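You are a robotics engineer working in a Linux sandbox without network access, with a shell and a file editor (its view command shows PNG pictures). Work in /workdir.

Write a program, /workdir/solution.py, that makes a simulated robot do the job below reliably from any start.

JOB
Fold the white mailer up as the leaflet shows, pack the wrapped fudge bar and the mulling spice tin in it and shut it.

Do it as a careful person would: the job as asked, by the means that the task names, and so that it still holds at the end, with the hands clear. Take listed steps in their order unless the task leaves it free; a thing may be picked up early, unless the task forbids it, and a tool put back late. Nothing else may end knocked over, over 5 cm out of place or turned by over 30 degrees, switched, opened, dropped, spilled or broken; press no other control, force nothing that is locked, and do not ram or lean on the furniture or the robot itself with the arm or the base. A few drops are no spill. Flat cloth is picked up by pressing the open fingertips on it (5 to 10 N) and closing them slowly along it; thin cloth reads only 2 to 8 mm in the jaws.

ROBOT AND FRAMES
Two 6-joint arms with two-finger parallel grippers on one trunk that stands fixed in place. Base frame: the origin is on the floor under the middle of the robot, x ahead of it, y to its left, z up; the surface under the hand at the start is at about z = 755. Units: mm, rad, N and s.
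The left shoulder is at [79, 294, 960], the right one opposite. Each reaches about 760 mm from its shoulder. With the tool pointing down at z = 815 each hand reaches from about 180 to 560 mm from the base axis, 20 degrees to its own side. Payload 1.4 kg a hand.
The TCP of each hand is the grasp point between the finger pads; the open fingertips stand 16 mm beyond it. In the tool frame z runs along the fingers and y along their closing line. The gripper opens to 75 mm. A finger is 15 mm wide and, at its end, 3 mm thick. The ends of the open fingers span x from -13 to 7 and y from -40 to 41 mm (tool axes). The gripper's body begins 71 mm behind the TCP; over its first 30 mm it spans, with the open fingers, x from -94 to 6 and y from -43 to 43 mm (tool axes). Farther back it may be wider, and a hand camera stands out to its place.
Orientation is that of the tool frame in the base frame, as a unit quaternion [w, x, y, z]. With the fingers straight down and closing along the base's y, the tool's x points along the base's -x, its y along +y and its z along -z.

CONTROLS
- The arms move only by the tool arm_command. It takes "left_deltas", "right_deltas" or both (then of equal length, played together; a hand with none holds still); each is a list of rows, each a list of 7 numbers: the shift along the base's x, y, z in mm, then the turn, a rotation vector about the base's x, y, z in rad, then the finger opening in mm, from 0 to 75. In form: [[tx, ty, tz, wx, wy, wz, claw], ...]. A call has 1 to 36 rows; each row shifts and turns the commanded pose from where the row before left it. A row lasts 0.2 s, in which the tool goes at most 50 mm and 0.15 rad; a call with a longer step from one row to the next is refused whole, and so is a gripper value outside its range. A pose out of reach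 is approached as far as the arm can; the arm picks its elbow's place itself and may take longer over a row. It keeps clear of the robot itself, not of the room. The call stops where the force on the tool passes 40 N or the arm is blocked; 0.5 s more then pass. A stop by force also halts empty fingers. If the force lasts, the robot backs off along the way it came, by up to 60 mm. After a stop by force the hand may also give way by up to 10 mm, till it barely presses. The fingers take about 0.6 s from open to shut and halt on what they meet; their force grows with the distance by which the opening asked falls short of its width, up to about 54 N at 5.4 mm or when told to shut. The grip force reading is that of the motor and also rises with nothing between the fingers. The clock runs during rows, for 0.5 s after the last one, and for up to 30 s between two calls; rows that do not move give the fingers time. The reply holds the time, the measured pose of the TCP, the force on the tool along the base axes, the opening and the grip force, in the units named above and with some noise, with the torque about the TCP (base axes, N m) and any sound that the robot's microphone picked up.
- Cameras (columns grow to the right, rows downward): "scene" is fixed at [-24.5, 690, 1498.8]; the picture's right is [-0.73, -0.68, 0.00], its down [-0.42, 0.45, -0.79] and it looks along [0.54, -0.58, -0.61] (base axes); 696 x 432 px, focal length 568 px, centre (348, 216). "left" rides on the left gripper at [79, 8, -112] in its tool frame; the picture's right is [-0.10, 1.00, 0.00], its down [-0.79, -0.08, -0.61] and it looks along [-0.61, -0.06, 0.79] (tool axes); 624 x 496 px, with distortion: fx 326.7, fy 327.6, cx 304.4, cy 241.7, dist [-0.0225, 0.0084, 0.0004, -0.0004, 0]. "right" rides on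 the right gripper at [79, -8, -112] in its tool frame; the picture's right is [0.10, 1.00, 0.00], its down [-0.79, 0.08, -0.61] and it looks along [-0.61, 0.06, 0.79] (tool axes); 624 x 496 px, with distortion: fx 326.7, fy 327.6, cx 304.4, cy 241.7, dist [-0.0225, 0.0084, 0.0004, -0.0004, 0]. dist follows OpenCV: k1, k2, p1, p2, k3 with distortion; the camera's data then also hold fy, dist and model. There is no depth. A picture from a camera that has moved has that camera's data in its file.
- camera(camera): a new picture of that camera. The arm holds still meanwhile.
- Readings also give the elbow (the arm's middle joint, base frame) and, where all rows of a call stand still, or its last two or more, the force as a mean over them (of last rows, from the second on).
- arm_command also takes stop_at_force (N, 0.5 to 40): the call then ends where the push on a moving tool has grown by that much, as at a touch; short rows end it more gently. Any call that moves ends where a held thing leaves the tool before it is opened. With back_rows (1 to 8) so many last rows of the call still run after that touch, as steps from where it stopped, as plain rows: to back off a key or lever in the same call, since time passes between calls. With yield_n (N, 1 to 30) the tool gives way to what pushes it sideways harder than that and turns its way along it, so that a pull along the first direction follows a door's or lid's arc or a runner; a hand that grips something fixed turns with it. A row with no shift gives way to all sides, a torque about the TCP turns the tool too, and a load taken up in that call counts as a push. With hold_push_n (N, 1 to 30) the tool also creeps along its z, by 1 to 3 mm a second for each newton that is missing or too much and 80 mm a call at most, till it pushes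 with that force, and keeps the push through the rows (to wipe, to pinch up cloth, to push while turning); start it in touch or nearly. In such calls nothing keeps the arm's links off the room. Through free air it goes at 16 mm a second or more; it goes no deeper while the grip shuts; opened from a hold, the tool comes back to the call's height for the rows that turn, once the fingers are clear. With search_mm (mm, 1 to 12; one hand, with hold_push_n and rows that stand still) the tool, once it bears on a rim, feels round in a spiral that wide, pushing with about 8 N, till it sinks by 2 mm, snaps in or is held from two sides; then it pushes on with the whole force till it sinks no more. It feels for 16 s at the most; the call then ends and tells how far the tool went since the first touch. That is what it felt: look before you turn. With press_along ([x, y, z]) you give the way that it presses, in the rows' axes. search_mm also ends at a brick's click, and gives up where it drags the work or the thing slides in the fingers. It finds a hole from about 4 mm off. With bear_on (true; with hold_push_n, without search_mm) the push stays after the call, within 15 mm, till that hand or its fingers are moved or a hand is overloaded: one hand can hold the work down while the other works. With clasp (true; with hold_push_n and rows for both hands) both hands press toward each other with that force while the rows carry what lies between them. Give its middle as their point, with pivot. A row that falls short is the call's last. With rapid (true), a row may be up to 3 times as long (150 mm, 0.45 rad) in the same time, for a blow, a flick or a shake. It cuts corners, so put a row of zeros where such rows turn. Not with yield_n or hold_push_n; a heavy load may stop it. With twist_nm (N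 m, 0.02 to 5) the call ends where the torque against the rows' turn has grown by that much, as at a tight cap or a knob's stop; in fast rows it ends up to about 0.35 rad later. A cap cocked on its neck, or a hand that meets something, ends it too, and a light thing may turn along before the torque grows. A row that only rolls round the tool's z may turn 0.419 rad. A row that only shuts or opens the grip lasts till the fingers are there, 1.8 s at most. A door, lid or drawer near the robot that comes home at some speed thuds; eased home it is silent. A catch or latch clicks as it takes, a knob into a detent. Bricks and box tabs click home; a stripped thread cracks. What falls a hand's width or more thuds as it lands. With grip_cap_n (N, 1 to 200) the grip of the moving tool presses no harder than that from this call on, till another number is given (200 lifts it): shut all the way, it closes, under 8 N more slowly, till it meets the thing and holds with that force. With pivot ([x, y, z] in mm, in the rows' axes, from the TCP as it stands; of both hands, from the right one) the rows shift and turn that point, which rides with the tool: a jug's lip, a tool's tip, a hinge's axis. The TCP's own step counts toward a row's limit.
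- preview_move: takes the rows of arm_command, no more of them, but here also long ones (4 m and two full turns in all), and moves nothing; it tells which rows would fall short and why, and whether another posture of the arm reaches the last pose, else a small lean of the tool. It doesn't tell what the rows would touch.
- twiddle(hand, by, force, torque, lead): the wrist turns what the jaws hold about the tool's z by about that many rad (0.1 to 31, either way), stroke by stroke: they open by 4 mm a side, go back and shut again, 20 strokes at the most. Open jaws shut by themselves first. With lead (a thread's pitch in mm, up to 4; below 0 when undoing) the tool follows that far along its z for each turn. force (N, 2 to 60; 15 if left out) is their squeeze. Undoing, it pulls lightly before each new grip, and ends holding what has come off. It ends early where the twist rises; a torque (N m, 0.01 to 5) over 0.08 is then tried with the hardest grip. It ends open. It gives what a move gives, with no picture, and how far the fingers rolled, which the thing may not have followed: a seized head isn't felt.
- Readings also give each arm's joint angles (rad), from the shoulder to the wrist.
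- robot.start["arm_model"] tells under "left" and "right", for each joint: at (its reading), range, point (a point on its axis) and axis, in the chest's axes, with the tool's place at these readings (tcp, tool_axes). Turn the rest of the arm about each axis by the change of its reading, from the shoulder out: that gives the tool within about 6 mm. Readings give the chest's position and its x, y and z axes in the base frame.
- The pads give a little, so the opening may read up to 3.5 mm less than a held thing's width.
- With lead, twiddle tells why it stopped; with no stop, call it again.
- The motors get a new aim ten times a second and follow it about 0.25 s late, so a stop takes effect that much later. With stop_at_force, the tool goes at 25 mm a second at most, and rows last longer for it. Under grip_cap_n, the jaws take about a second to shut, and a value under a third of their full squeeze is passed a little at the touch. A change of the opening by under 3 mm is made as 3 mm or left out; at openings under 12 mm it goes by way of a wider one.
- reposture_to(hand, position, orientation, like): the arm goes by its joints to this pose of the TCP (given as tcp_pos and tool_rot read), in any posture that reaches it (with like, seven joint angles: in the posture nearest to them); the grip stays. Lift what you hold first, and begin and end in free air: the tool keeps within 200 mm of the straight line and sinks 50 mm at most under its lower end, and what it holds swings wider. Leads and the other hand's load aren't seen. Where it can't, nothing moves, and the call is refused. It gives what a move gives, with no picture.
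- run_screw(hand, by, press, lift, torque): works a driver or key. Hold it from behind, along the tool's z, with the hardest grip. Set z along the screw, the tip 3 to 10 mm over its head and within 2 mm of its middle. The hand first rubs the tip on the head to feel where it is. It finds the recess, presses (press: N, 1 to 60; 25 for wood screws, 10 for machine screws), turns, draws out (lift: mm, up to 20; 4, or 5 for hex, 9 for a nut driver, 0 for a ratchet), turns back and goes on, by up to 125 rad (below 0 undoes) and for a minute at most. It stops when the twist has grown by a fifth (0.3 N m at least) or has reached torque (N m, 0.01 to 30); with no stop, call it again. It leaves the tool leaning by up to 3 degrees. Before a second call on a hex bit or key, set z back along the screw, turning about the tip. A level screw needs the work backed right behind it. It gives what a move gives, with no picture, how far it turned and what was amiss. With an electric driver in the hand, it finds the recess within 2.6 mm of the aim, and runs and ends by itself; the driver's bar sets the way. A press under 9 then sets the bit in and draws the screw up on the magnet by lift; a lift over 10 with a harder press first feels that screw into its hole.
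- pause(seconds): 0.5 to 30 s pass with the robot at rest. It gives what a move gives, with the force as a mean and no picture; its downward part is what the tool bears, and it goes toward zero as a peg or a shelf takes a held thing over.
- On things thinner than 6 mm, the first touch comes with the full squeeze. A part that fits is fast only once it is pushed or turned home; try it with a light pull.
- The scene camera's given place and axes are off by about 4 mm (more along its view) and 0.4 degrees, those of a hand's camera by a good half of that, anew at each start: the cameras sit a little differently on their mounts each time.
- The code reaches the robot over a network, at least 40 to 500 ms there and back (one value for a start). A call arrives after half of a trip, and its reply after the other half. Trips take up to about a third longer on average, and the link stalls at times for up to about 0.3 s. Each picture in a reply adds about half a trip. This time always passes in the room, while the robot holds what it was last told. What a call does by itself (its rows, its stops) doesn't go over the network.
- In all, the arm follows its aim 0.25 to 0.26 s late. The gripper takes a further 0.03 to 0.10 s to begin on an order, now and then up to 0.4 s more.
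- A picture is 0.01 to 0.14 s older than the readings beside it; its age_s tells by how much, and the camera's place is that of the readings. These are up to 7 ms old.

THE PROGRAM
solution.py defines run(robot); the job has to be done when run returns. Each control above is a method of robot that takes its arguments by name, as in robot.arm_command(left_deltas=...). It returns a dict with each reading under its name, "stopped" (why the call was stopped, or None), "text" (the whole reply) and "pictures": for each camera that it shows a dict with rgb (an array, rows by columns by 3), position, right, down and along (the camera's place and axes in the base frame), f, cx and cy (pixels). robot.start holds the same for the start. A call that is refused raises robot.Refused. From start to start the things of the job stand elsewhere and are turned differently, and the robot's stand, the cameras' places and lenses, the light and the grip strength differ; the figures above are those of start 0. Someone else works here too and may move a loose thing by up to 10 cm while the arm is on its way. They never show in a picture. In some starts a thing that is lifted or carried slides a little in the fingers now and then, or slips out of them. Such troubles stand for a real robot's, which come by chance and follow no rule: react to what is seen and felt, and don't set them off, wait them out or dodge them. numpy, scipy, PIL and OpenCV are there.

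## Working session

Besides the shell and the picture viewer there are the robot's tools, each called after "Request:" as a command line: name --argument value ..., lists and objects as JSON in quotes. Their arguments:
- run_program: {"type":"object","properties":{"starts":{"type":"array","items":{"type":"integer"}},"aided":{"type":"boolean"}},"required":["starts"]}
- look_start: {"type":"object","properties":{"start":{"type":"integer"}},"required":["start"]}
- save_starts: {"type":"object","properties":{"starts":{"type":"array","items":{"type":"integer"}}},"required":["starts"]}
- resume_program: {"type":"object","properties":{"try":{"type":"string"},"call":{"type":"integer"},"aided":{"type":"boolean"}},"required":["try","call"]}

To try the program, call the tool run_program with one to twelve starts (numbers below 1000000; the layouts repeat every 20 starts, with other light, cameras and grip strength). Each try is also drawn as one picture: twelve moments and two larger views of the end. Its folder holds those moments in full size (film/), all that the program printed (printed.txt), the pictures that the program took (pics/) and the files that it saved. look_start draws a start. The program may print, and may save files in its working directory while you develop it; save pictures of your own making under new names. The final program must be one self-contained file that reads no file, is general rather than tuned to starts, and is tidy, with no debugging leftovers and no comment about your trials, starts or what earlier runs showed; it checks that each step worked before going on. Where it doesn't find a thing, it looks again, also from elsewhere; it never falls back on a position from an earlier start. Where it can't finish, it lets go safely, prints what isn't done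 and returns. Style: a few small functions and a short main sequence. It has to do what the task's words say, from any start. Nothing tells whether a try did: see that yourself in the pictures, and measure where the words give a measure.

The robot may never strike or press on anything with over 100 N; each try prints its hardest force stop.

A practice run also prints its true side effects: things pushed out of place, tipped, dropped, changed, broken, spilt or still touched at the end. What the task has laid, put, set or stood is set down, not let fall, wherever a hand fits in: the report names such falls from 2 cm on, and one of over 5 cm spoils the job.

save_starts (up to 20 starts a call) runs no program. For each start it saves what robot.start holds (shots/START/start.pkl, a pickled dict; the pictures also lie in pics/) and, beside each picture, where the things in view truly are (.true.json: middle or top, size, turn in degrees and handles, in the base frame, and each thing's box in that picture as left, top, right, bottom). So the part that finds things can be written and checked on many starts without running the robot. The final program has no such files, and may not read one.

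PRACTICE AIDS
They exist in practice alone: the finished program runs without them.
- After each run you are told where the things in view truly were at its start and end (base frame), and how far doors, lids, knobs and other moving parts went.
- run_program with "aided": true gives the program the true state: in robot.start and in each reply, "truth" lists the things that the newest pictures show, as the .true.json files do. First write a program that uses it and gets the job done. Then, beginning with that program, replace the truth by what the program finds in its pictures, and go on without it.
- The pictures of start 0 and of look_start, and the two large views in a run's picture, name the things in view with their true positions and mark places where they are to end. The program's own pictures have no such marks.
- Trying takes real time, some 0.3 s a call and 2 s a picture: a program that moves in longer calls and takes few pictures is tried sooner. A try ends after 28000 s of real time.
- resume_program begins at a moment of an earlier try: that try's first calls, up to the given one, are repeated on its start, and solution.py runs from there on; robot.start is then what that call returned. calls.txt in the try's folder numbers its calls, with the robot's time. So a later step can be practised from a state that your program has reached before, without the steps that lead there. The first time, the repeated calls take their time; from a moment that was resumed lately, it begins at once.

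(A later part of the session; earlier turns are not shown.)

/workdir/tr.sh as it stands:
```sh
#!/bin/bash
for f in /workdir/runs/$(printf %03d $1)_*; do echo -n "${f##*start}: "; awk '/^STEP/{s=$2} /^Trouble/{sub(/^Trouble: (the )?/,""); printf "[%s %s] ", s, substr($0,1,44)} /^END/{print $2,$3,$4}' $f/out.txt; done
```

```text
truly, at the start (base frame, mm): white mailer middle [275.0, 80.0, 756.0], turned -90.0 degrees; wrapped fudge bar middle [384.0, 406.0, 764.0], turned -44.0 degrees; white mailer inside top [279.0, 80.0, 758.0], turned -90.0 degrees; mulling spice tin middle [430.0, -225.0, 764.0], turned 97.0 degrees; white mailer right outer wall middle [275.0, -39.0, 756.0], turned to -0.0 degrees (shut 90.0, open 0.0); white mailer right wall top middle [275.0, -73.0, 756.0], turned to 0.0 degrees (shut 90.0, open 0.0); white mailer right inner wall middle [275.0, -106.0, 756.0], turned to 0.0 degrees (shut 90.0, open 0.0); white mailer right back ear middle [358.0, -29.0, 756.0], turned to 0.0 degrees (shut 90.0, open 0.0); white mailer right front ear middle [192.0, -29.0, 756.0], turned to -0.0 degrees (shut 90.0, open 0.0); white mailer back wall middle [360.0, 80.0, 756.0], turned to -0.0 degrees (shut 90.0, open 0.0); white mailer front wall middle [191.0, 80.0, 756.0], turned to 0.0 degrees (shut 90.0, open 0.0); white mailer left outer wall middle [275.0, 199.0, 756.0], turned to -0.0 degrees (shut 90.0, open 0.0); white mailer right lid wing middle [443.0, -19.0, 756.0], turned to 0.0 degrees (shut 90.0, open 0.0); white mailer left wall top middle [275.0, 233.0, 756.0], turned to 0.0 degrees (shut 90.0, open 0.0); white mailer left back ear middle [358.0, 189.0, 756.0], turned to 0.0 degrees (shut 90.0, open 0.0); white mailer left inner wall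 middle [275.0, 266.0, 756.0], turned to 0.0 degrees (shut 90.0, open 0.0)
truly, at the end (base frame, mm): white mailer middle [386.0, 11.0, 756.0], turned -89.0 degrees; white mailer left wall top middle [385.0, 96.0, 818.0], turned to 81.9 degrees (shut 90.0, open 0.0); white mailer right wall top middle [387.0, -75.0, 818.0], turned to 81.6 degrees (shut 90.0, open 0.0); white mailer left lid wing middle [386.0, 87.0, 793.0], turned to 91.1 degrees (shut 90.0, open 0.0); white mailer left outer wall middle [385.0, 99.0, 787.0], turned to 89.6 degrees (shut 90.0, open 0.0); white mailer left inner wall middle [385.0, 92.0, 788.0], turned to 97.4 degrees (shut 90.0, open 0.0); white mailer right lid wing middle [388.0, -66.0, 793.0], turned to 91.3 degrees (shut 90.0, open 0.0); white mailer right outer wall middle [387.0, -78.0, 787.0], turned to 89.6 degrees (shut 90.0, open 0.0); white mailer right inner wall middle [387.0, -71.0, 789.0], turned to 97.7 degrees (shut 90.0, open 0.0); white mailer lid middle [386.0, 11.0, 815.0], turned to 91.3 degrees (shut 90.0, open 0.0); white mailer front wall middle [332.0, 10.0, 787.0], turned to 89.2 degrees (shut 90.0, open 0.0); white mailer tuck flap middle [335.0, 10.0, 786.0], turned to 88.3 degrees (shut 90.0, open 0.0); white mailer back wall middle [439.0, 11.0, 787.0], turned to 91.2 degrees (shut 90.0, open 0.0); leaflet middle [676.0, 304.0, 888.0], turned -87.0 degrees
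truly, parts that move: white mailer right outer wall turns from 90 (shut) to 0 (open) degrees: -0 at the start, -1.3 to 90.4 on the way, 89.6 at the end; white mailer right wall top turns from 90 (shut) to 0 (open) degrees: 0 at the start, -0.7 to 86.7 on the way, 81.6 at the end; white mailer right inner wall turns from 90 (shut) to 0 (open) degrees: 0 at the start, 0 to 103.9 on the way, 97.7 at the end; white mailer right back ear turns from 90 (shut) to 0 (open) degrees: 0 at the start, -32.3 to 151 on the way, 89.5 at the end; white mailer right front ear turns from 90 (shut) to 0 (open) degrees: -0 at the start, -18.5 to 154.1 on the way, 89.5 at the end; white mailer back wall turns from 90 (shut) to 0 (open) degrees: -0 at the start, -0.2 to 149.4 on the way, 91.2 at the end; white mailer front wall turns from 90 (shut) to 0 (open) degrees: 0 at the start, 0 to 144.8 on the way, 89.2 at the end; white mailer left outer wall turns from 90 (shut) to 0 (open) degrees: -0 at the start, -0.7 to 90.4 on the way, 89.6 at the end
all done

start 138: the program ran to its end; ended at 1032 s after 502 calls; force stops 0; side effects: none; picture: runs/067_start138/film.png
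truly, at the start (base frame, mm): white mailer middle [275.0, -70.0, 756.0], turned -90.0 degrees; wrapped fudge bar middle [369.0, 288.0, 764.0], turned 62.0 degrees; white mailer inside top [279.0, -70.0, 758.0], turned -90.0 degrees; mulling spice tin middle [405.0, -413.0, 764.0], turned -88.0 degrees; white mailer left outer wall middle [275.0, 49.0, 756.0], turned to -0.0 degrees (shut 90.0, open 0.0); white mailer left wall top middle [275.0, 83.0, 756.0], turned to 0.0 degrees (shut 90.0, open 0.0); white mailer right wall top middle [275.0, -223.0, 756.0], turned to 0.0 degrees (shut 90.0, open 0.0); white mailer right inner wall middle [275.0, -256.0, 756.0], turned to 0.0 degrees (shut 90.0, open 0.0); white mailer right outer wall middle [275.0, -189.0, 756.0], turned to -0.0 degrees (shut 90.0, open 0.0); white mailer right back ear middle [358.0, -179.0, 756.0], turned to 0.0 degrees (shut 90.0, open 0.0); white mailer left inner wall middle [275.0, 116.0, 756.0], turned to 0.0 degrees (shut 90.0, open 0.0); white mailer left front ear middle [192.0, 39.0, 756.0], turned to -0.0 degrees (shut 90.0, open 0.0); white mailer left back ear middle [358.0, 39.0, 756.0], turned to 0.0 degrees (shut 90.0, open 0.0); white mailer right lid wing middle [443.0, -169.0, 756.0], turned to 0.0 degrees (shut 90.0, open 0.0); white mailer right front ear middle [192.0, -179.0, 756.0], turned to -0.0 degrees (shut 90.0, open 0.0); white mailer front wall middle [191.0, -70.0, 756.0], turned to 0.0 degrees (shut 90.0, open 0.0)
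truly, at the end (base frame, mm): white mailer middle [392.0, -2.0, 756.0], turned -91.0 degrees; white mailer left wall top middle [394.0, 83.0, 818.0], turned to 81.3 degrees (shut 90.0, open 0.0); white mailer right lid wing middle [390.0, -78.0, 798.0], turned to 92.4 degrees (shut 90.0, open 0.0); white mailer left lid wing middle [392.0, 74.0, 798.0], turned to 93.1 degrees (shut 90.0, open 0.0); white mailer right front ear middle [360.0, -85.0, 786.0], turned to 93.8 degrees (shut 90.0, open 0.0); white mailer left outer wall middle [394.0, 87.0, 787.0], turned to 89.6 degrees (shut 90.0, open 0.0); white mailer left inner wall middle [393.0, 79.0, 789.0], turned to 98.0 degrees (shut 90.0, open 0.0); white mailer right back ear middle [421.0, -88.0, 785.0], turned to 87.4 degrees (shut 90.0, open 0.0); white mailer right wall top middle [390.0, -155.0, 757.0], turned to -0.1 degrees (shut 90.0, open 0.0); white mailer right outer wall middle [391.0, -121.0, 757.0], turned to 0.3 degrees (shut 90.0, open 0.0); white mailer right inner wall middle [390.0, -188.0, 757.0], turned to 0.4 degrees (shut 90.0, open 0.0); white mailer lid middle [393.0, -2.0, 820.0], turned to 85.8 degrees (shut 90.0, open 0.0); white mailer tuck flap middle [341.0, -1.0, 796.0], turned to 93.6 degrees (shut 90.0, open 0.0); white mailer front wall middle [338.0, -1.0, 787.0], turned to 89.1 degrees (shut 90.0, open 0.0); white mailer back wall middle [446.0, -3.0, 787.0], turned to 91.3 degrees (shut 90.0, open 0.0); leaflet middle [671.0, 163.0, 888.0], turned -88.0 degrees
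truly, parts that move: white mailer left outer wall turns from 90 (shut) to 0 (open) degrees: -0 at the start, -0.1 to 90 on the way, 89.6 at the end; white mailer left wall top turns from 90 (shut) to 0 (open) degrees: 0 at the start, -0.1 to 93.8 on the way, 81.3 at the end; white mailer right wall top turns from 90 (shut) to 0 (open) degrees: 0 at the start, -0.8 to 2.2 on the way, -0.1 at the end; white mailer right inner wall turns from 90 (shut) to 0 (open) degrees: 0 at the start, 0 to 2.2 on the way, 0.4 at the end; white mailer right outer wall turns from 90 (shut) to 0 (open) degrees: -0 at the start, -1.5 to 9 on the way, 0.3 at the end; white mailer right back ear turns from 90 (shut) to 0 (open) degrees: 0 at the start, -31.7 to 152.5 on the way, 87.4 at the end; white mailer left inner wall turns from 90 (shut) to 0 (open) degrees: 0 at the start, 0 to 110.6 on the way, 98 at the end; white mailer left front ear turns from 90 (shut) to 0 (open) degrees: -0 at the start, -27.9 to 162.1 on the way, 89.5 at the end
all done

start 139: the program ran to its end; ended at 1011 s after 559 calls; force stops 0; side effects: none; picture: runs/067_start139/film.png
truly, at the start (base frame, mm): white mailer middle [325.0, 80.0, 756.0], turned -90.0 degrees; wrapped fudge bar middle [408.0, 457.0, 764.0], turned -164.0 degrees; white mailer inside top [329.0, 80.0, 758.0], turned -90.0 degrees; mulling spice tin middle [486.0, -292.0, 764.0], turned 110.0 degrees; white mailer left wall top middle [325.0, 233.0, 756.0], turned to 0.0 degrees (shut 90.0, open 0.0); white mailer left inner wall middle [325.0, 266.0, 756.0], turned to 0.0 degrees (shut 90.0, open 0.0); white mailer left outer wall middle [325.0, 199.0, 756.0], turned to -0.0 degrees (shut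 90.0, open 0.0); white mailer left front ear middle [242.0, 189.0, 756.0], turned to -0.0 degrees (shut 90.0, open 0.0); white mailer left back ear middle [408.0, 189.0, 756.0], turned to 0.0 degrees (shut 90.0, open 0.0); white mailer front wall middle [241.0, 80.0, 756.0], turned to 0.0 degrees (shut 90.0, open 0.0); white mailer back wall middle [410.0, 80.0, 756.0], turned to -0.0 degrees (shut 90.0, open 0.0); white mailer left lid wing middle [493.0, 179.0, 756.0], turned to 0.0 degrees (shut 90.0, open 0.0); white mailer lid middle [492.0, 80.0, 756.0], turned to -0.0 degrees (shut 90.0, open 0.0); white mailer right inner wall middle [325.0, -106.0, 756.0], turned to 0.0 degrees (shut 90.0, open 0.0); white mailer right front ear middle [242.0, -29.0, 756.0], turned to -0.0 degrees (shut 90.0, open 0.0); white mailer right outer wall middle [325.0, -39.0, 756.0], turned to -0.0 degrees (shut 90.0, open 0.0)
truly, at the end (base frame, mm): white mailer middle [261.0, -23.0, 756.0], turned -69.0 degrees; wrapped fudge bar middle [243.0, 6.0, 767.0], turned -159.0 degrees; white mailer inside top [265.0, -22.0, 758.0], turned -69.0 degrees; mulling spice tin middle [263.0, -60.0, 767.0], turned -158.0 degrees; white mailer left lid wing middle [252.0, 55.0, 864.0], turned to 91.9 degrees (shut 90.0, open 0.0); white mailer right lid wing middle [307.0, -88.0, 864.0], turned to 91.3 degrees (shut 90.0, open 0.0); white mailer left wall top middle [231.0, 56.0, 818.0], turned to 80.2 degrees (shut 90.0, open 0.0); white mailer left outer wall middle [229.0, 59.0, 787.0], turned to 89.6 degrees (shut 90.0, open 0.0); white mailer left inner wall middle [232.0, 53.0, 789.0], turned to 99.1 degrees (shut 90.0, open 0.0); white mailer tuck flap middle [263.0, -22.0,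 918.0], turned to 78.6 degrees (shut 90.0, open 0.0); white mailer left front ear middle [202.0, 45.0, 786.0], turned to 89.5 degrees (shut 90.0, open 0.0); white mailer lid middle [300.0, -8.0, 869.0], turned to 13.1 degrees (shut 90.0, open 0.0); white mailer right front ear middle [254.0, -142.0, 786.0], turned to 11.6 degrees (shut 90.0, open 0.0); white mailer right back ear middle [319.0, -90.0, 785.0], turned to 93.3 degrees (shut 90.0, open 0.0); white mailer right wall top middle [316.0, -166.0, 757.0], turned to 0.8 degrees (shut 90.0, open 0.0); white mailer right inner wall middle [328.0, -197.0, 757.0], turned to 0.9 degrees (shut 90.0, open 0.0)
truly, parts that move: white mailer left wall top turns from 90 (shut) to 0 (open) degrees: 0 at the start, -0.3 to 89.2 on the way, 80.2 at the end; white mailer left inner wall turns from 90 (shut) to 0 (open) degrees: 0 at the start, -0.1 to 111.4 on the way, 99.1 at the end; white mailer left outer wall turns from 90 (shut) to 0 (open) degrees: -0 at the start, -0.2 to 90.1 on the way, 89.6 at the end; white mailer left front ear turns from 90 (shut) to 0 (open) degrees: -0 at the start, -30.7 to 163.5 on the way, 89.5 at the end; white mailer left back ear turns from 90 (shut) to 0 (open) degrees: 0 at the start, -31.4 to 147.4 on the way, 89.5 at the end; white mailer front wall turns from 90 (shut) to 0 (open) degrees: 0 at the start, 0 to 149.3 on the way, 89.1 at the end; white mailer back wall turns from 90 (shut) to 0 (open) degrees: -0 at the start, -0.1 to 149.2 on the way, 90.4 at the end; white mailer left lid wing turns from 90 (shut) to 0 (open) degrees: 0 at the start, -13.7 to 157.1 on the way, 91.9 at the end
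FAILED 15 shut the lid

start 136: the program ran to its end; ended at 576 s after 259 calls; force stops 0; side effects: none; picture: runs/067_start136/film.png
truly, at the start (base frame, mm): white mailer middle [375.0, 80.0, 756.0], turned -90.0 degrees; wrapped fudge bar middle [478.0, 421.0, 764.0], turned -139.0 degrees; white mailer inside top [379.0, 80.0, 758.0], turned -90.0 degrees; mulling spice tin middle [537.0, -223.0, 764.0], turned 114.0 degrees; white mailer left front ear middle [292.0, 189.0, 756.0], turned to -0.0 degrees (shut 90.0, open 0.0); white mailer front wall middle [291.0, 80.0, 756.0], turned to 0.0 degrees (shut 90.0, open 0.0); white mailer left outer wall middle [375.0, 199.0, 756.0], turned to -0.0 degrees (shut 90.0, open 0.0); white mailer left wall top middle [375.0, 233.0, 756.0], turned to 0.0 degrees (shut 90.0, open 0.0); white mailer left inner wall middle [375.0, 266.0, 756.0], turned to 0.0 degrees (shut 90.0, open 0.0); white mailer left back ear middle [458.0, 189.0, 756.0], turned to 0.0 degrees (shut 90.0, open 0.0); white mailer back wall middle [460.0, 80.0, 756.0], turned to -0.0 degrees (shut 90.0, open 0.0); white mailer right front ear middle [292.0, -29.0, 756.0], turned to -0.0 degrees (shut 90.0, open 0.0); white mailer right outer wall middle [375.0, -39.0, 756.0], turned to -0.0 degrees (shut 90.0, open 0.0); white mailer right wall top middle [375.0, -73.0, 756.0], turned to 0.0 degrees (shut 90.0, open 0.0); white mailer left lid wing middle [543.0, 179.0, 756.0], turned to 0.0 degrees (shut 90.0, open 0.0); white mailer right back ear middle [458.0, -29.0, 756.0], turned to 0.0 degrees (shut 90.0, open 0.0)
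truly, at the end (base frame, mm): white mailer middle [378.0, 2.0, 756.0], turned -90.0 degrees; white mailer inside top [382.0, 2.0, 758.0], turned -90.0 degrees; mulling spice tin middle [534.0, -355.0, 764.0], turned 115.0 degrees; white mailer right lid wing middle [435.0, -98.0, 870.0], turned to -0.4 degrees (shut 90.0, open 0.0); white mailer left lid wing middle [414.0, 83.0, 871.0], turned to 77.5 degrees (shut 90.0, open 0.0); white mailer right inner wall middle [377.0, -184.0, 758.0], turned to 0.6 degrees (shut 90.0, open 0.0); white mailer right front ear middle [317.0, -106.0, 785.0], turned to -12.9 degrees (shut 90.0, open 0.0); white mailer left inner wall middle [379.0, 188.0, 758.0], turned to 1.2 degrees (shut 90.0, open 0.0); white mailer right wall top middle [377.0, -151.0, 757.0], turned to -0.6 degrees (shut 90.0, open 0.0); white mailer tuck flap middle [439.0, 1.0, 949.0], turned to -0.9 degrees (shut 90.0, open 0.0); white mailer left wall top middle [379.0, 155.0, 757.0], turned to 1.2 degrees (shut 90.0, open 0.0); white mailer right back ear middle [439.0, -106.0, 785.0], turned to -16.6 degrees (shut 90.0, open 0.0); white mailer left back ear middle [433.0, 110.0, 786.0], turned to 1.7 degrees (shut 90.0, open 0.0); white mailer left front ear middle [348.0, 86.0, 786.0], turned to 92.5 degrees (shut 90.0, open 0.0); white mailer right outer wall middle [377.0, -117.0, 757.0], turned to 0.8 degrees (shut 90.0, open 0.0); white mailer left outer wall middle [379.0, 121.0, 757.0], turned to 0.0 degrees (shut 90.0, open 0.0)
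truly, parts that move: white mailer left front ear turns from 90 (shut) to 0 (open) degrees: -0 at the start, -28.8 to 155.9 on the way, 92.5 at the end; white mailer front wall turns from 90 (shut) to 0 (open) degrees: 0 at the start, 0 to 148.9 on the way, 88.7 at the end; white mailer left outer wall turns from 90 (shut) to 0 (open) degrees: -0 at the start, -4.5 to 0.3 on the way, 0 at the end; white mailer left wall top turns from 90 (shut) to 0 (open) degrees: 0 at the start, -0.1 to 2 on the way, 1.2 at the end; white mailer left inner wall turns from 90 (shut) to 0 (open) degrees: 0 at the start, 0 to 1.3 on the way, 1.2 at the end; white mailer left back ear turns from 90 (shut) to 0 (open) degrees: 0 at the start, -35.7 to 17 on the way, 1.7 at the end; white mailer back wall turns from 90 (shut) to 0 (open) degrees: -0 at the start, -0.2 to 150.3 on the way, 88.3 at the end; white mailer right front ear turns from 90 (shut) to 0 (open) degrees: -0 at the start, -28.8 to 0.1 on the way, -12.9 at the end
FAILED 6 fold the left ears in

start 134: the program ran to its end; ended at 796 s after 368 calls; force stops 0; side effects: none; picture: runs/067_start134/film.png
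truly, at the start (base frame, mm): white mailer middle [425.0, 130.0, 756.0], turned -90.0 degrees; wrapped fudge bar middle [508.0, 504.0, 764.0], turned -93.0 degrees; white mailer inside top [429.0, 130.0, 758.0], turned -90.0 degrees; mulling spice tin middle [576.0, -230.0, 764.0], turned -88.0 degrees; white mailer left inner wall middle [425.0, 316.0, 756.0], turned to 0.0 degrees (shut 90.0, open 0.0); white mailer left front ear middle [342.0, 239.0, 756.0], turned to -0.0 degrees (shut 90.0, open 0.0); white mailer left wall top middle [425.0, 283.0, 756.0], turned to 0.0 degrees (shut 90.0, open 0.0); white mailer left outer wall middle [425.0, 249.0, 756.0], turned to -0.0 degrees (shut 90.0, open 0.0); white mailer right inner wall middle [425.0, -56.0, 756.0], turned to 0.0 degrees (shut 90.0, open 0.0); white mailer left back ear middle [508.0, 239.0, 756.0], turned to 0.0 degrees (shut 90.0, open 0.0); white mailer front wall middle [341.0, 130.0, 756.0], turned to 0.0 degrees (shut 90.0, open 0.0)
truly, at the end (base frame, mm): white mailer middle [393.0, -3.0, 756.0], turned -92.0 degrees; wrapped fudge bar middle [397.0, 29.0, 767.0], turned 179.0 degrees; white mailer inside top [397.0, -3.0, 758.0], turned -92.0 degrees; mulling spice tin middle [576.0, -230.0, 764.0], turned -88.0 degrees; white mailer right lid wing middle [448.0, -104.0, 870.0], turned to -1.2 degrees (shut 90.0, open 0.0); white mailer left lid wing middle [455.0, 94.0, 870.0], turned to -0.2 degrees (shut 90.0, open 0.0); white mailer left wall top middle [396.0, 82.0, 818.0], turned to 84.9 degrees (shut 90.0, open 0.0); white mailer tuck flap middle [455.0, -5.0, 949.0], turned to -0.9 degrees (shut 90.0, open 0.0); white mailer right front ear middle [359.0, -85.0, 786.0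], turned to 92.8 degrees (shut 90.0, open 0.0); white mailer left outer wall middle [396.0, 86.0, 787.0], turned to 89.5 degrees (shut 90.0, open 0.0); white mailer right back ear middle [421.0, -88.0, 786.0], turned to 91.4 degrees (shut 90.0, open 0.0); white mailer left inner wall middle [396.0, 79.0, 788.0], turned to 94.4 degrees (shut 90.0, open 0.0); white mailer left front ear middle [365.0, 83.0, 786.0], turned to 89.5 degrees (shut 90.0, open 0.0); white mailer lid middle [451.0, -5.0, 870.0], turned to -0.9 degrees (shut 90.0, open 0.0); white mailer left back ear middle [427.0, 81.0, 786.0], turned to 89.5 degrees (shut 90.0, open 0.0); white mailer right wall top middle [387.0, -156.0, 757.0], turned to 0.3 degrees (shut 90.0, open 0.0)
truly, parts that move: white mailer left inner wall turns from 90 (shut) to 0 (open) degrees: 0 at the start, 0 to 108.2 on the way, 94.4 at the end; white mailer left front ear turns from 90 (shut) to 0 (open) degrees: -0 at the start, -28.4 to 151.8 on the way, 89.5 at the end; white mailer left wall top turns from 90 (shut) to 0 (open) degrees: 0 at the start, -0.1 to 97.8 on the way, 84.9 at the end; white mailer left outer wall turns from 90 (shut) to 0 (open) degrees: -0 at the start, -0.1 to 90.1 on the way, 89.5 at the end; white mailer right inner wall turns from 90 (shut) to 0 (open) degrees: 0 at the start, 0 to 2.2 on the way, 0.4 at the end; white mailer left back ear turns from 90 (shut) to 0 (open) degrees: 0 at the start, -32 to 154.5 on the way, 89.5 at the end; white mailer front wall turns from 90 (shut) to 0 (open) degrees: 0 at the start, 0 to 148.7 on the way, 88.3 at the end; white mailer right wall top turns from 90 (shut) to 0 (open) degrees: 0 at the start, -1 to 2.3 on the way, 0.3 at the end
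FAILED 11 pack the spice tin

start 132: the program ran to its end; ended at 1079 s after 532 calls; force stops 0; side effects: none; picture: runs/067_start132/film.png
truly, at the start (base frame, mm): white mailer middle [375.0, 130.0, 756.0], turned -90.0 degrees; wrapped fudge bar middle [466.0, 458.0, 764.0], turned 141.0 degrees; white mailer inside top [379.0, 130.0, 758.0], turned -90.0 degrees; mulling spice tin middle [513.0, -240.0, 764.0], turned -71.0 degrees; white mailer left wall top middle [375.0, 283.0, 756.0], turned to 0.0 degrees (shut 90.0, open 0.0); white mailer left outer wall middle [375.0, 249.0, 756.0], turned to -0.0 degrees (shut 90.0, open 0.0); white mailer left inner wall middle [375.0, 316.0, 756.0], turned to 0.0 degrees (shut 90.0, open 0.0); white mailer left front ear middle [292.0, 239.0, 756.0], turned to -0.0 degrees (shut 90.0, open 0.0); white mailer left back ear middle [458.0, 239.0, 756.0], turned to 0.0 degrees (shut 90.0, open 0.0); white mailer front wall middle [291.0, 130.0, 756.0], turned to 0.0 degrees (shut 90.0, open 0.0); white mailer back wall middle [460.0, 130.0, 756.0], turned to -0.0 degrees (shut 90.0, open 0.0); white mailer left lid wing middle [543.0, 229.0, 756.0], turned to 0.0 degrees (shut 90.0, open 0.0); white mailer lid middle [542.0, 130.0, 756.0], turned to -0.0 degrees (shut 90.0, open 0.0); white mailer right front ear middle [292.0, 21.0, 756.0], turned to -0.0 degrees (shut 90.0, open 0.0); white mailer right outer wall middle [375.0, 11.0, 756.0], turned to -0.0 degrees (shut 90.0, open 0.0); white mailer right back ear middle [458.0, 21.0, 756.0], turned to 0.0 degrees (shut 90.0, open 0.0)
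truly, at the end (base frame, mm): white mailer middle [256.0, -26.0, 756.0], turned -57.0 degrees; wrapped fudge bar middle [234.0, -4.0, 767.0], turned -147.0 degrees; mulling spice tin middle [265.0, -61.0, 767.0], turned 33.0 degrees; white mailer right lid wing middle [303.0, -87.0, 849.0], turned to 91.9 degrees (shut 90.0, open 0.0); white mailer left lid wing middle [219.0, 41.0, 849.0], turned to 90.7 degrees (shut 90.0, open 0.0); white mailer left wall top middle [209.0, 45.0, 818.0], turned to 82.6 degrees (shut 90.0, open 0.0); white mailer tuck flap middle [232.0, -42.0, 893.0], turned to 81.7 degrees (shut 90.0, open 0.0); white mailer lid middle [277.0, -13.0, 861.0], turned to 33.3 degrees (shut 90.0, open 0.0); white mailer left outer wall middle [207.0, 48.0, 787.0], turned to 89.6 degrees (shut 90.0, open 0.0); white mailer right front ear middle [281.0, -120.0, 785.0], turned to 73.4 degrees (shut 90.0, open 0.0); white mailer left inner wall middle [211.0, 42.0, 788.0], turned to 96.6 degrees (shut 90.0, open 0.0); white mailer left front ear middle [184.0, 28.0, 785.0], turned to 89.5 degrees (shut 90.0, open 0.0); white mailer right back ear middle [327.0, -79.0, 785.0], turned to 94.0 degrees (shut 90.0, open 0.0); white mailer right wall top middle [340.0, -154.0, 757.0], turned to 0.7 degrees (shut 90.0, open 0.0); white mailer right inner wall middle [359.0, -181.0, 757.0], turned to 0.2 degrees (shut 90.0, open 0.0); white mailer right outer wall middle [322.0, -125.0, 757.0], turned to 0.1 degrees (shut 90.0, open 0.0)
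truly, parts that move: white mailer left wall top turns from 90 (shut) to 0 (open) degrees: 0 at the start, -0.2 to 92.2 on the way, 82.6 at the end; white mailer left outer wall turns from 90 (shut) to 0 (open) degrees: -0 at the start, -1.2 to 90.3 on the way, 89.6 at the end; white mailer left inner wall turns from 90 (shut) to 0 (open) degrees: 0 at the start, 0 to 108.8 on the way, 96.6 at the end; white mailer left front ear turns from 90 (shut) to 0 (open) degrees: -0 at the start, -28.8 to 157 on the way, 89.5 at the end; white mailer left back ear turns from 90 (shut) to 0 (open) degrees: 0 at the start, -33.9 to 148.6 on the way, 89.5 at the end; white mailer front wall turns from 90 (shut) to 0 (open) degrees: 0 at the start, 0 to 148.8 on the way, 90.3 at the end; white mailer back wall turns from 90 (shut) to 0 (open) degrees: -0 at the start, -0.2 to 149.8 on the way, 90.3 at the end; white mailer left lid wing turns from 90 (shut) to 0 (open) degrees: 0 at the start, -22.2 to 154.7 on the way, 90.7 at the end
FAILED 15 shut the lid

start 102: the program ran to its end; ended at 929 s after 468 calls; force stops 0; side effects: none; picture: runs/067_start102/film.png
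truly, at the start (base frame, mm): white mailer middle [275.0, -70.0, 756.0], turned -90.0 degrees; wrapped fudge bar middle [381.0, 311.0, 764.0], turned -159.0 degrees; white mailer inside top [279.0, -70.0, 758.0], turned -90.0 degrees; mulling spice tin middle [403.0, -379.0, 764.0], turned -94.0 degrees; white mailer left wall top middle [275.0, 83.0, 756.0], turned to 0.0 degrees (shut 90.0, open 0.0); white mailer left inner wall middle [275.0, 116.0, 756.0], turned to 0.0 degrees (shut 90.0, open 0.0); white mailer left back ear middle [358.0, 39.0, 756.0], turned to 0.0 degrees (shut 90.0, open 0.0); white mailer left outer wall middle [275.0, 49.0, 756.0], turned to -0.0 degrees (shut 90.0, open 0.0); white mailer left lid wing middle [443.0, 29.0, 756.0], turned to 0.0 degrees (shut 90.0, open 0.0); white mailer left front ear middle [192.0, 39.0, 756.0], turned to -0.0 degrees (shut 90.0, open 0.0); white mailer back wall middle [360.0, -70.0, 756.0], turned to -0.0 degrees (shut 90.0, open 0.0); white mailer lid middle [442.0, -70.0, 756.0], turned to -0.0 degrees (shut 90.0, open 0.0); white mailer front wall middle [191.0, -70.0, 756.0], turned to 0.0 degrees (shut 90.0, open 0.0); white mailer right inner wall middle [275.0, -256.0, 756.0], turned to 0.0 degrees (shut 90.0, open 0.0); white mailer tuck flap middle [522.0, -70.0, 756.0], turned to -0.0 degrees (shut 90.0, open 0.0); white mailer right back ear middle [358.0, -179.0, 756.0], turned to 0.0 degrees (shut 90.0, open 0.0)
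truly, at the end (base frame, mm): white mailer middle [372.0, -8.0, 756.0], turned -91.0 degrees; white mailer left wall top middle [373.0, 77.0, 818.0], turned to 82.5 degrees (shut 90.0, open 0.0); white mailer right wall top middle [371.0, -94.0, 818.0], turned to 82.5 degrees (shut 90.0, open 0.0); white mailer left lid wing middle [374.0, 67.0, 793.0], turned to 93.2 degrees (shut 90.0, open 0.0); white mailer left outer wall middle [373.0, 80.0, 787.0], turned to 89.6 degrees (shut 90.0, open 0.0); white mailer left inner wall middle [373.0, 73.0, 788.0], turned to 96.7 degrees (shut 90.0, open 0.0); white mailer right lid wing middle [372.0, -85.0, 793.0], turned to 91.0 degrees (shut 90.0, open 0.0); white mailer right outer wall middle [371.0, -97.0, 787.0], turned to 89.6 degrees (shut 90.0, open 0.0); white mailer right inner wall middle [371.0, -90.0, 788.0], turned to 96.7 degrees (shut 90.0, open 0.0); white mailer lid middle [372.0, -8.0, 815.0], turned to 91.3 degrees (shut 90.0, open 0.0); white mailer tuck flap middle [321.0, -8.0, 786.0], turned to 88.3 degrees (shut 90.0, open 0.0); white mailer front wall middle [318.0, -8.0, 787.0], turned to 89.3 degrees (shut 90.0, open 0.0); white mailer back wall middle [426.0, -9.0, 787.0], turned to 91.2 degrees (shut 90.0, open 0.0); leaflet middle [690.0, 150.0, 888.0], turned -90.0 degrees
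truly, parts that move: white mailer left wall top turns from 90 (shut) to 0 (open) degrees: 0 at the start, -0.1 to 97.7 on the way, 82.5 at the end; white mailer left inner wall turns from 90 (shut) to 0 (open) degrees: 0 at the start, 0 to 111.7 on the way, 96.7 at the end; white mailer left back ear turns from 90 (shut) to 0 (open) degrees: 0 at the start, -32.2 to 140.2 on the way, 89.5 at the end; white mailer left outer wall turns from 90 (shut) to 0 (open) degrees: -0 at the start, -0.1 to 90.3 on the way, 89.6 at the end; white mailer left lid wing turns from 90 (shut) to 0 (open) degrees: 0 at the start, -13.6 to 158.2 on the way, 93.2 at the end; white mailer left front ear turns from 90 (shut) to 0 (open) degrees: -0 at the start, -27.8 to 155.2 on the way, 89.5 at the end; white mailer back wall turns from 90 (shut) to 0 (open) degrees: -0 at the start, -0.1 to 149.4 on the way, 91.2 at the end; white mailer lid turns from 90 (shut) to 0 (open) degrees: -0 at the start, -2.9 to 91.4 on the way, 91.3 at the end
all done
```

```bash
cd /workdir; ./tr.sh 67; cat src/b_bench.py
```

```text
102: all done 468
105: [4 stopped in row 2 (left hand): the force on t] [8 stopped in row 4 (left hand): the force on t] [10 mailer is not in sight] [15 mailer is not in sight] [15 lid does not stay shut] all done 591
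113: [6 left ears do not stay in] [15 stopped in row 8 (right hand): the force on ] [15 stopped in row 8 (right hand): the force on ] [15 mailer is not in sight] FAILED 15 shut
120: [15 lid does not stay shut] all done 482
132: [6 left ears do not stay in] [15 mailer is not in sight] [15 mailer is not in sight] [15 mailer is not in sight] FAILED 15 shut
134: [6 left ears do not stay in] [11 right hand cannot reach [ 577. -260.  839.]] [11 right hand cannot reach [ 578. -260.  839.]] [11 right hand cannot reach [ 577. -260.  839.]] FAILED 11 pack
135: [3 left wing stays flat] [6 left ears do not stay in] all done 535
136: [6 left ears do not stay in] [6 left ears do not stay in] [6 left ears do not stay in] FAILED 6 fold
138: [6 left ears do not stay in] all done 502
139: [6 left ears do not stay in] [15 lid does not bend] [15 mailer is not in sight] [15 lid does not stay shut] FAILED 15 shut


# ---------------------------------------------------------------- moving and looking

WORK_PLACE = shift(385, 0, TABLE)
FREE_GRIP = 200


class At(NamedTuple):
    """A waypoint: the fingertips' pose, the force that they exert, their opening and their torque (N mm)."""
    pose: np.ndarray
    force: tuple = (0, 0, 0)
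    grip: float = None
    torque: tuple = (0, 0, 0)


class Bench:
    """Both arms, and what is known of the mailer: its place in the room and the angles of its creases."""

    def __init__(self, robot):
        self.robot = robot
        self.arms = {s: Arm(s, robot.start) for s in SIDES}
        self.mailer = self.first_place = WORK_PLACE
        self.angles = dict.fromkeys(PANELS, 0.0)
        self.last_seen = {}
        self.clicks = 0

    def tips(self, s):
        return inv(self.mailer) @ self.arms[s].tool(self.arms[s].q) @ TIP

    def aim(self, s):
        return inv(self.mailer) @ self.arms[s].tool(self.arms[s].wanted) @ TIP

    def trail(self, s):
        return (self.aim(s) - self.tips(s))[:3, 3]

    def go(self, s, *path, **options):
        self.move({s: path}, **options)

    def move(self, paths, step=30, **options):
        """Take the hands through their waypoints (or bare poses) together, by at most step in a row."""
        aims = {s: [(self.mailer @ self.aim(s), self.arms[s].push, self.arms[s].grip)] for s in paths}
        for k in range(max(map(len, paths.values()))):
            legs = {s: (aims[s][-1], self.in_room(path[k], aims[s][-1][2]) if k < len(path) else aims[s][-1])
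                    for s, path in paths.items()}
            n = max(row_count(*leg, step) for leg in legs.values())
            for s, ((A, a, _), (B, b, grip)) in legs.items():
                aims[s] += [(blend(A, B, f), a + f * (b - a), grip) for f in np.arange(1, n + 1) / n]
        self.play({s: rows[1:] for s, rows in aims.items()}, **options)

    def steer(self, paths, limit=5):
        """Take the hands through their waypoints two at a time, and push the harder the more they are held back.
        paths maps a hand to its waypoints and to the axes along which it makes up for that."""
        extra = {s: np.zeros(3) for s in paths}
        for k in range(0, len(paths[LEFT][0]), 2):
            self.move({s: [at._replace(force=at.force + extra[s]) for at in path[k:k + 2]]
                       for s, (path, _) in paths.items()}, step=6)
            for s, (_, axes) in paths.items():
                extra[s] = np.clip(extra[s] + 0.2 * self.trail(s) * axes, -limit, limit)

    def in_room(self, at, grip):
        at = at if isinstance(at, At) else At(at)
        push = vec(at.force, at.torque) @ self.mailer[:3, :3].T
        return self.mailer @ at.pose, push, grip if at.grip is None else at.grip

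    def play(self, aims, **options):
        """Send the aims as rows. Card that gives way between the fingers stops both arms early: go on from there."""
        arms = {s: copy.copy(self.arms[s]) for s in aims}
        rows = {arm.name + '_deltas': [arm.row(*aim) for aim in aims[s][:36]] for s, arm in arms.items()}
        reply = self.robot.arm_command(**rows, **options)
        self.arms.update(arms)
        self.hear(reply)
        stop, done = reply['stopped'], 36
        idle = {s: [(self.mailer @ self.aim(s), arm.push, arm.grip)] for s, arm in self.arms.items() if s not in aims}
        for s, arm in self.arms.items():
            if stop or s in aims and 'out of reach' in reply['text']:
                arm.restart()
        if stop:
            require('left the tool' in stop, stop)
            if idle:
                self.play(idle)
            done = min(int(re.search(r'row (\d+)', stop)[1]), max(map(len, aims.values())) - 1)
        rest = {s: rows[done:] for s, rows in aims.items()}
        if all(rest.values()):
            self.play(rest, **options)

    def hear(self, reply):
        for arm in self.arms.values():
            arm.read(reply)
        self.clicks += sum(sounds.count('click') for sounds in re.findall(r'heard: (.*)', reply['text']))

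    def grip(self, s, width, cap=FREE_GRIP, rows=3):
        """Open or shut the fingers where they are."""
        self.play({s: [(self.mailer @ self.aim(s), self.arms[s].push, width)] * rows}, grip_cap_n=cap)

    def wait(self, seconds):
        self.hear(self.robot.pause(seconds=seconds))

    def settle(self, s):
        """In free air, make up for what is left of the joints' friction."""
        for _ in range(2):
            if np.linalg.norm(self.trail(s)) > 1.2:
                self.arms[s].learn_lag()
                self.go(s, self.aim(s))

    def look(self, camera):
        """A picture from a hand's camera, or with camera None from the fixed one; the hands are masked in it."""
        name = SIDES.get(camera, 'scene')
        view = View(self.robot.camera(camera=name)['pictures'][name])
        if camera:
            arm = self.arms[camera]
            arm.q = arm.solve(view.pose @ inv(CAMERA_MOUNT[camera]), arm.q)
            view.pose = arm.tool(arm.q) @ arm.mount
        for s, arm in self.arms.items():
            for hull in arm.hand_parts():
                view.hide(apply(inv(view.pose), hull), 5 if s == camera else 8)
        return view

    def sight(self, s, loose, shapes=({},)):
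        """Measure the mailer's place and its loose creases (name: low, high) with a hand's camera; gives the picture.
        Each of the shapes tells angles that it may have in place of the known ones."""
        view, arm = self.look(s), self.arms[s]
        camera, angles = locate(view, self.mailer, [{**self.angles, **shape} for shape in shapes], loose)
        seen, tips = view.pose @ inv(camera), (self.mailer @ self.tips(s))[:3, 3]
        R = rz(yaw_of(seen))
        x, y, z = tips - R @ apply(inv(seen), tips)
        self.mailer, self.angles, arm.bias = rigid(R, (x, y, TABLE)), angles, arm.bias + (0, 0, TABLE - z)
        view.pose = self.mailer @ camera
        return view

    def approach(self, s, at, loose={}, shapes=({},)):
        """Go to a waypoint and look from there, once more if the mailer turns out to lie elsewhere."""
        for _ in range(3):
            expected = self.mailer
            self.go(s, at)
            view = self.sight(s, loose, shapes)
            if distance(self.mailer, expected) < 15:
                return view
        raise Stuck('the mailer does not stay in place')


def row_count(start, end, step):
    (A, a, _), (B, b, _) = start, end
    needs = distance(A, B) / step, np.linalg.norm(turn_of(B @ inv(A))) / 6.3, np.linalg.norm(b[0] - a[0]) / 3
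    return int(np.ceil(max(*needs, 0.5)))


def outlook(b, s):
    """A hand's place of rest: clear of the mailer however it is folded, and with all of it in view."""
    if b.angles[part(s, 'outer')] > 80:
        return At(hand(s, (-10, 150, 190), -90, 30), grip=0)
    return At(hand(s, (-10, 215, 205), -90, 17), grip=75)


def park(b, *hands):
    b.move({s: [outlook(b, s)] for s in hands}, step=45)


def survey(b, s, loose={}, shapes=({},)):
    """Look at the mailer from the hand's place of rest, and if that fails from nearer the robot."""
    try:
        b.approach(s, outlook(b, s), loose, shapes)
    except Stuck:
        b.approach(s, At(hand(s, (-70, 140, 200), -65, 15), grip=75), loose, shapes)
        park(b, s)


def let_go(b):
    """Open both hands a little, draw them back the way they point and park them."""
    for s in sorted(SIDES, key=lambda s: b.arms[s].push[0, 2], reverse=True):
        with suppress(Stuck, b.robot.Refused):
            pose = b.tips(s)
            if pose[2, 3] < 170:
                b.go(s, *[At(pose, grip=min(75, b.arms[s].width + 12))] * 3, grip_cap_n=FREE_GRIP)
                b.go(s, withdrawn(pose, 70), step=10)
        with suppress(Stuck, b.robot.Refused):
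            park(b, s)


# ---------------------------------------------------------------- finding the mailer

def calibrate(b, sightings):
    """Fit the arms' errors and the mailer's place to camera poses seen against the blank; gives the typical miss."""
    guess = b.mailer

    def misses(x):
        b.mailer, out = shift(*30 * x[18:20]) @ guess @ rigid(rz(30 * x[20])), [x]
        for arm, errors in zip(b.arms.values(), x[:18].reshape(2, 9)):
            arm.offsets, arm.bias = errors[:6] * JOINT_ERROR, errors[6:] * 7
        for s, q, camera in sightings:
            told, seen = b.arms[s].tool(q) @ TIP, b.mailer @ camera @ inv(b.arms[s].mount) @ TIP
            out += [(seen - told)[:3, 3], turn_of(seen @ inv(told)) / 0.35]
        return np.concatenate(out)
    x = least_squares(misses, np.zeros(21), loss='soft_l1', f_scale=1.5).x
    return np.sqrt(np.mean(misses(x)[21:] ** 2))


def sight_blank(b, s, pose, first):
    """The joint readings at a pose over the flat blank, and the camera's true pose there."""
    b.go(s, At(pose, grip=75), step=45)
    b.settle(s)
    view, arm = b.look(s), b.arms[s]
    if first:
        arm.mount = fit_mount(view, arm)
    return s, arm.q, locate(view, b.mailer, [b.angles], {}, doubt=3)[0]


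def find_mailer(b):
    """Find the flat blank, and learn from views of it how far the arms' readings are off."""
    for camera in (None, LEFT, RIGHT):
        view = b.look(camera)
        support, pose = search_place(view, inv(WORK_PLACE) @ view.pose, b.angles, 200)
        if support > 60:
            break
    require(support > 60, 'the flat mailer is not in sight')
    b.mailer = b.first_place = view.pose @ inv(pose)
    park(b, LEFT, RIGHT)
    sightings = []
    for s in SIDES:
        poses = (hand(s, (-50, 40, 95), -25, 12), hand(s, (40, 60, 50), -20, 10, -25), hand(s, (0, 110, 70), -80, 15),
                 hand(s, (-20, 150, 60), -90, 30))
        for pose in poses:
            sightings.append(sight_blank(b, s, pose, pose is poses[0]))
            require(calibrate(b, sightings) < 3, 'the views of the mailer do not agree')
        park(b, s)
```

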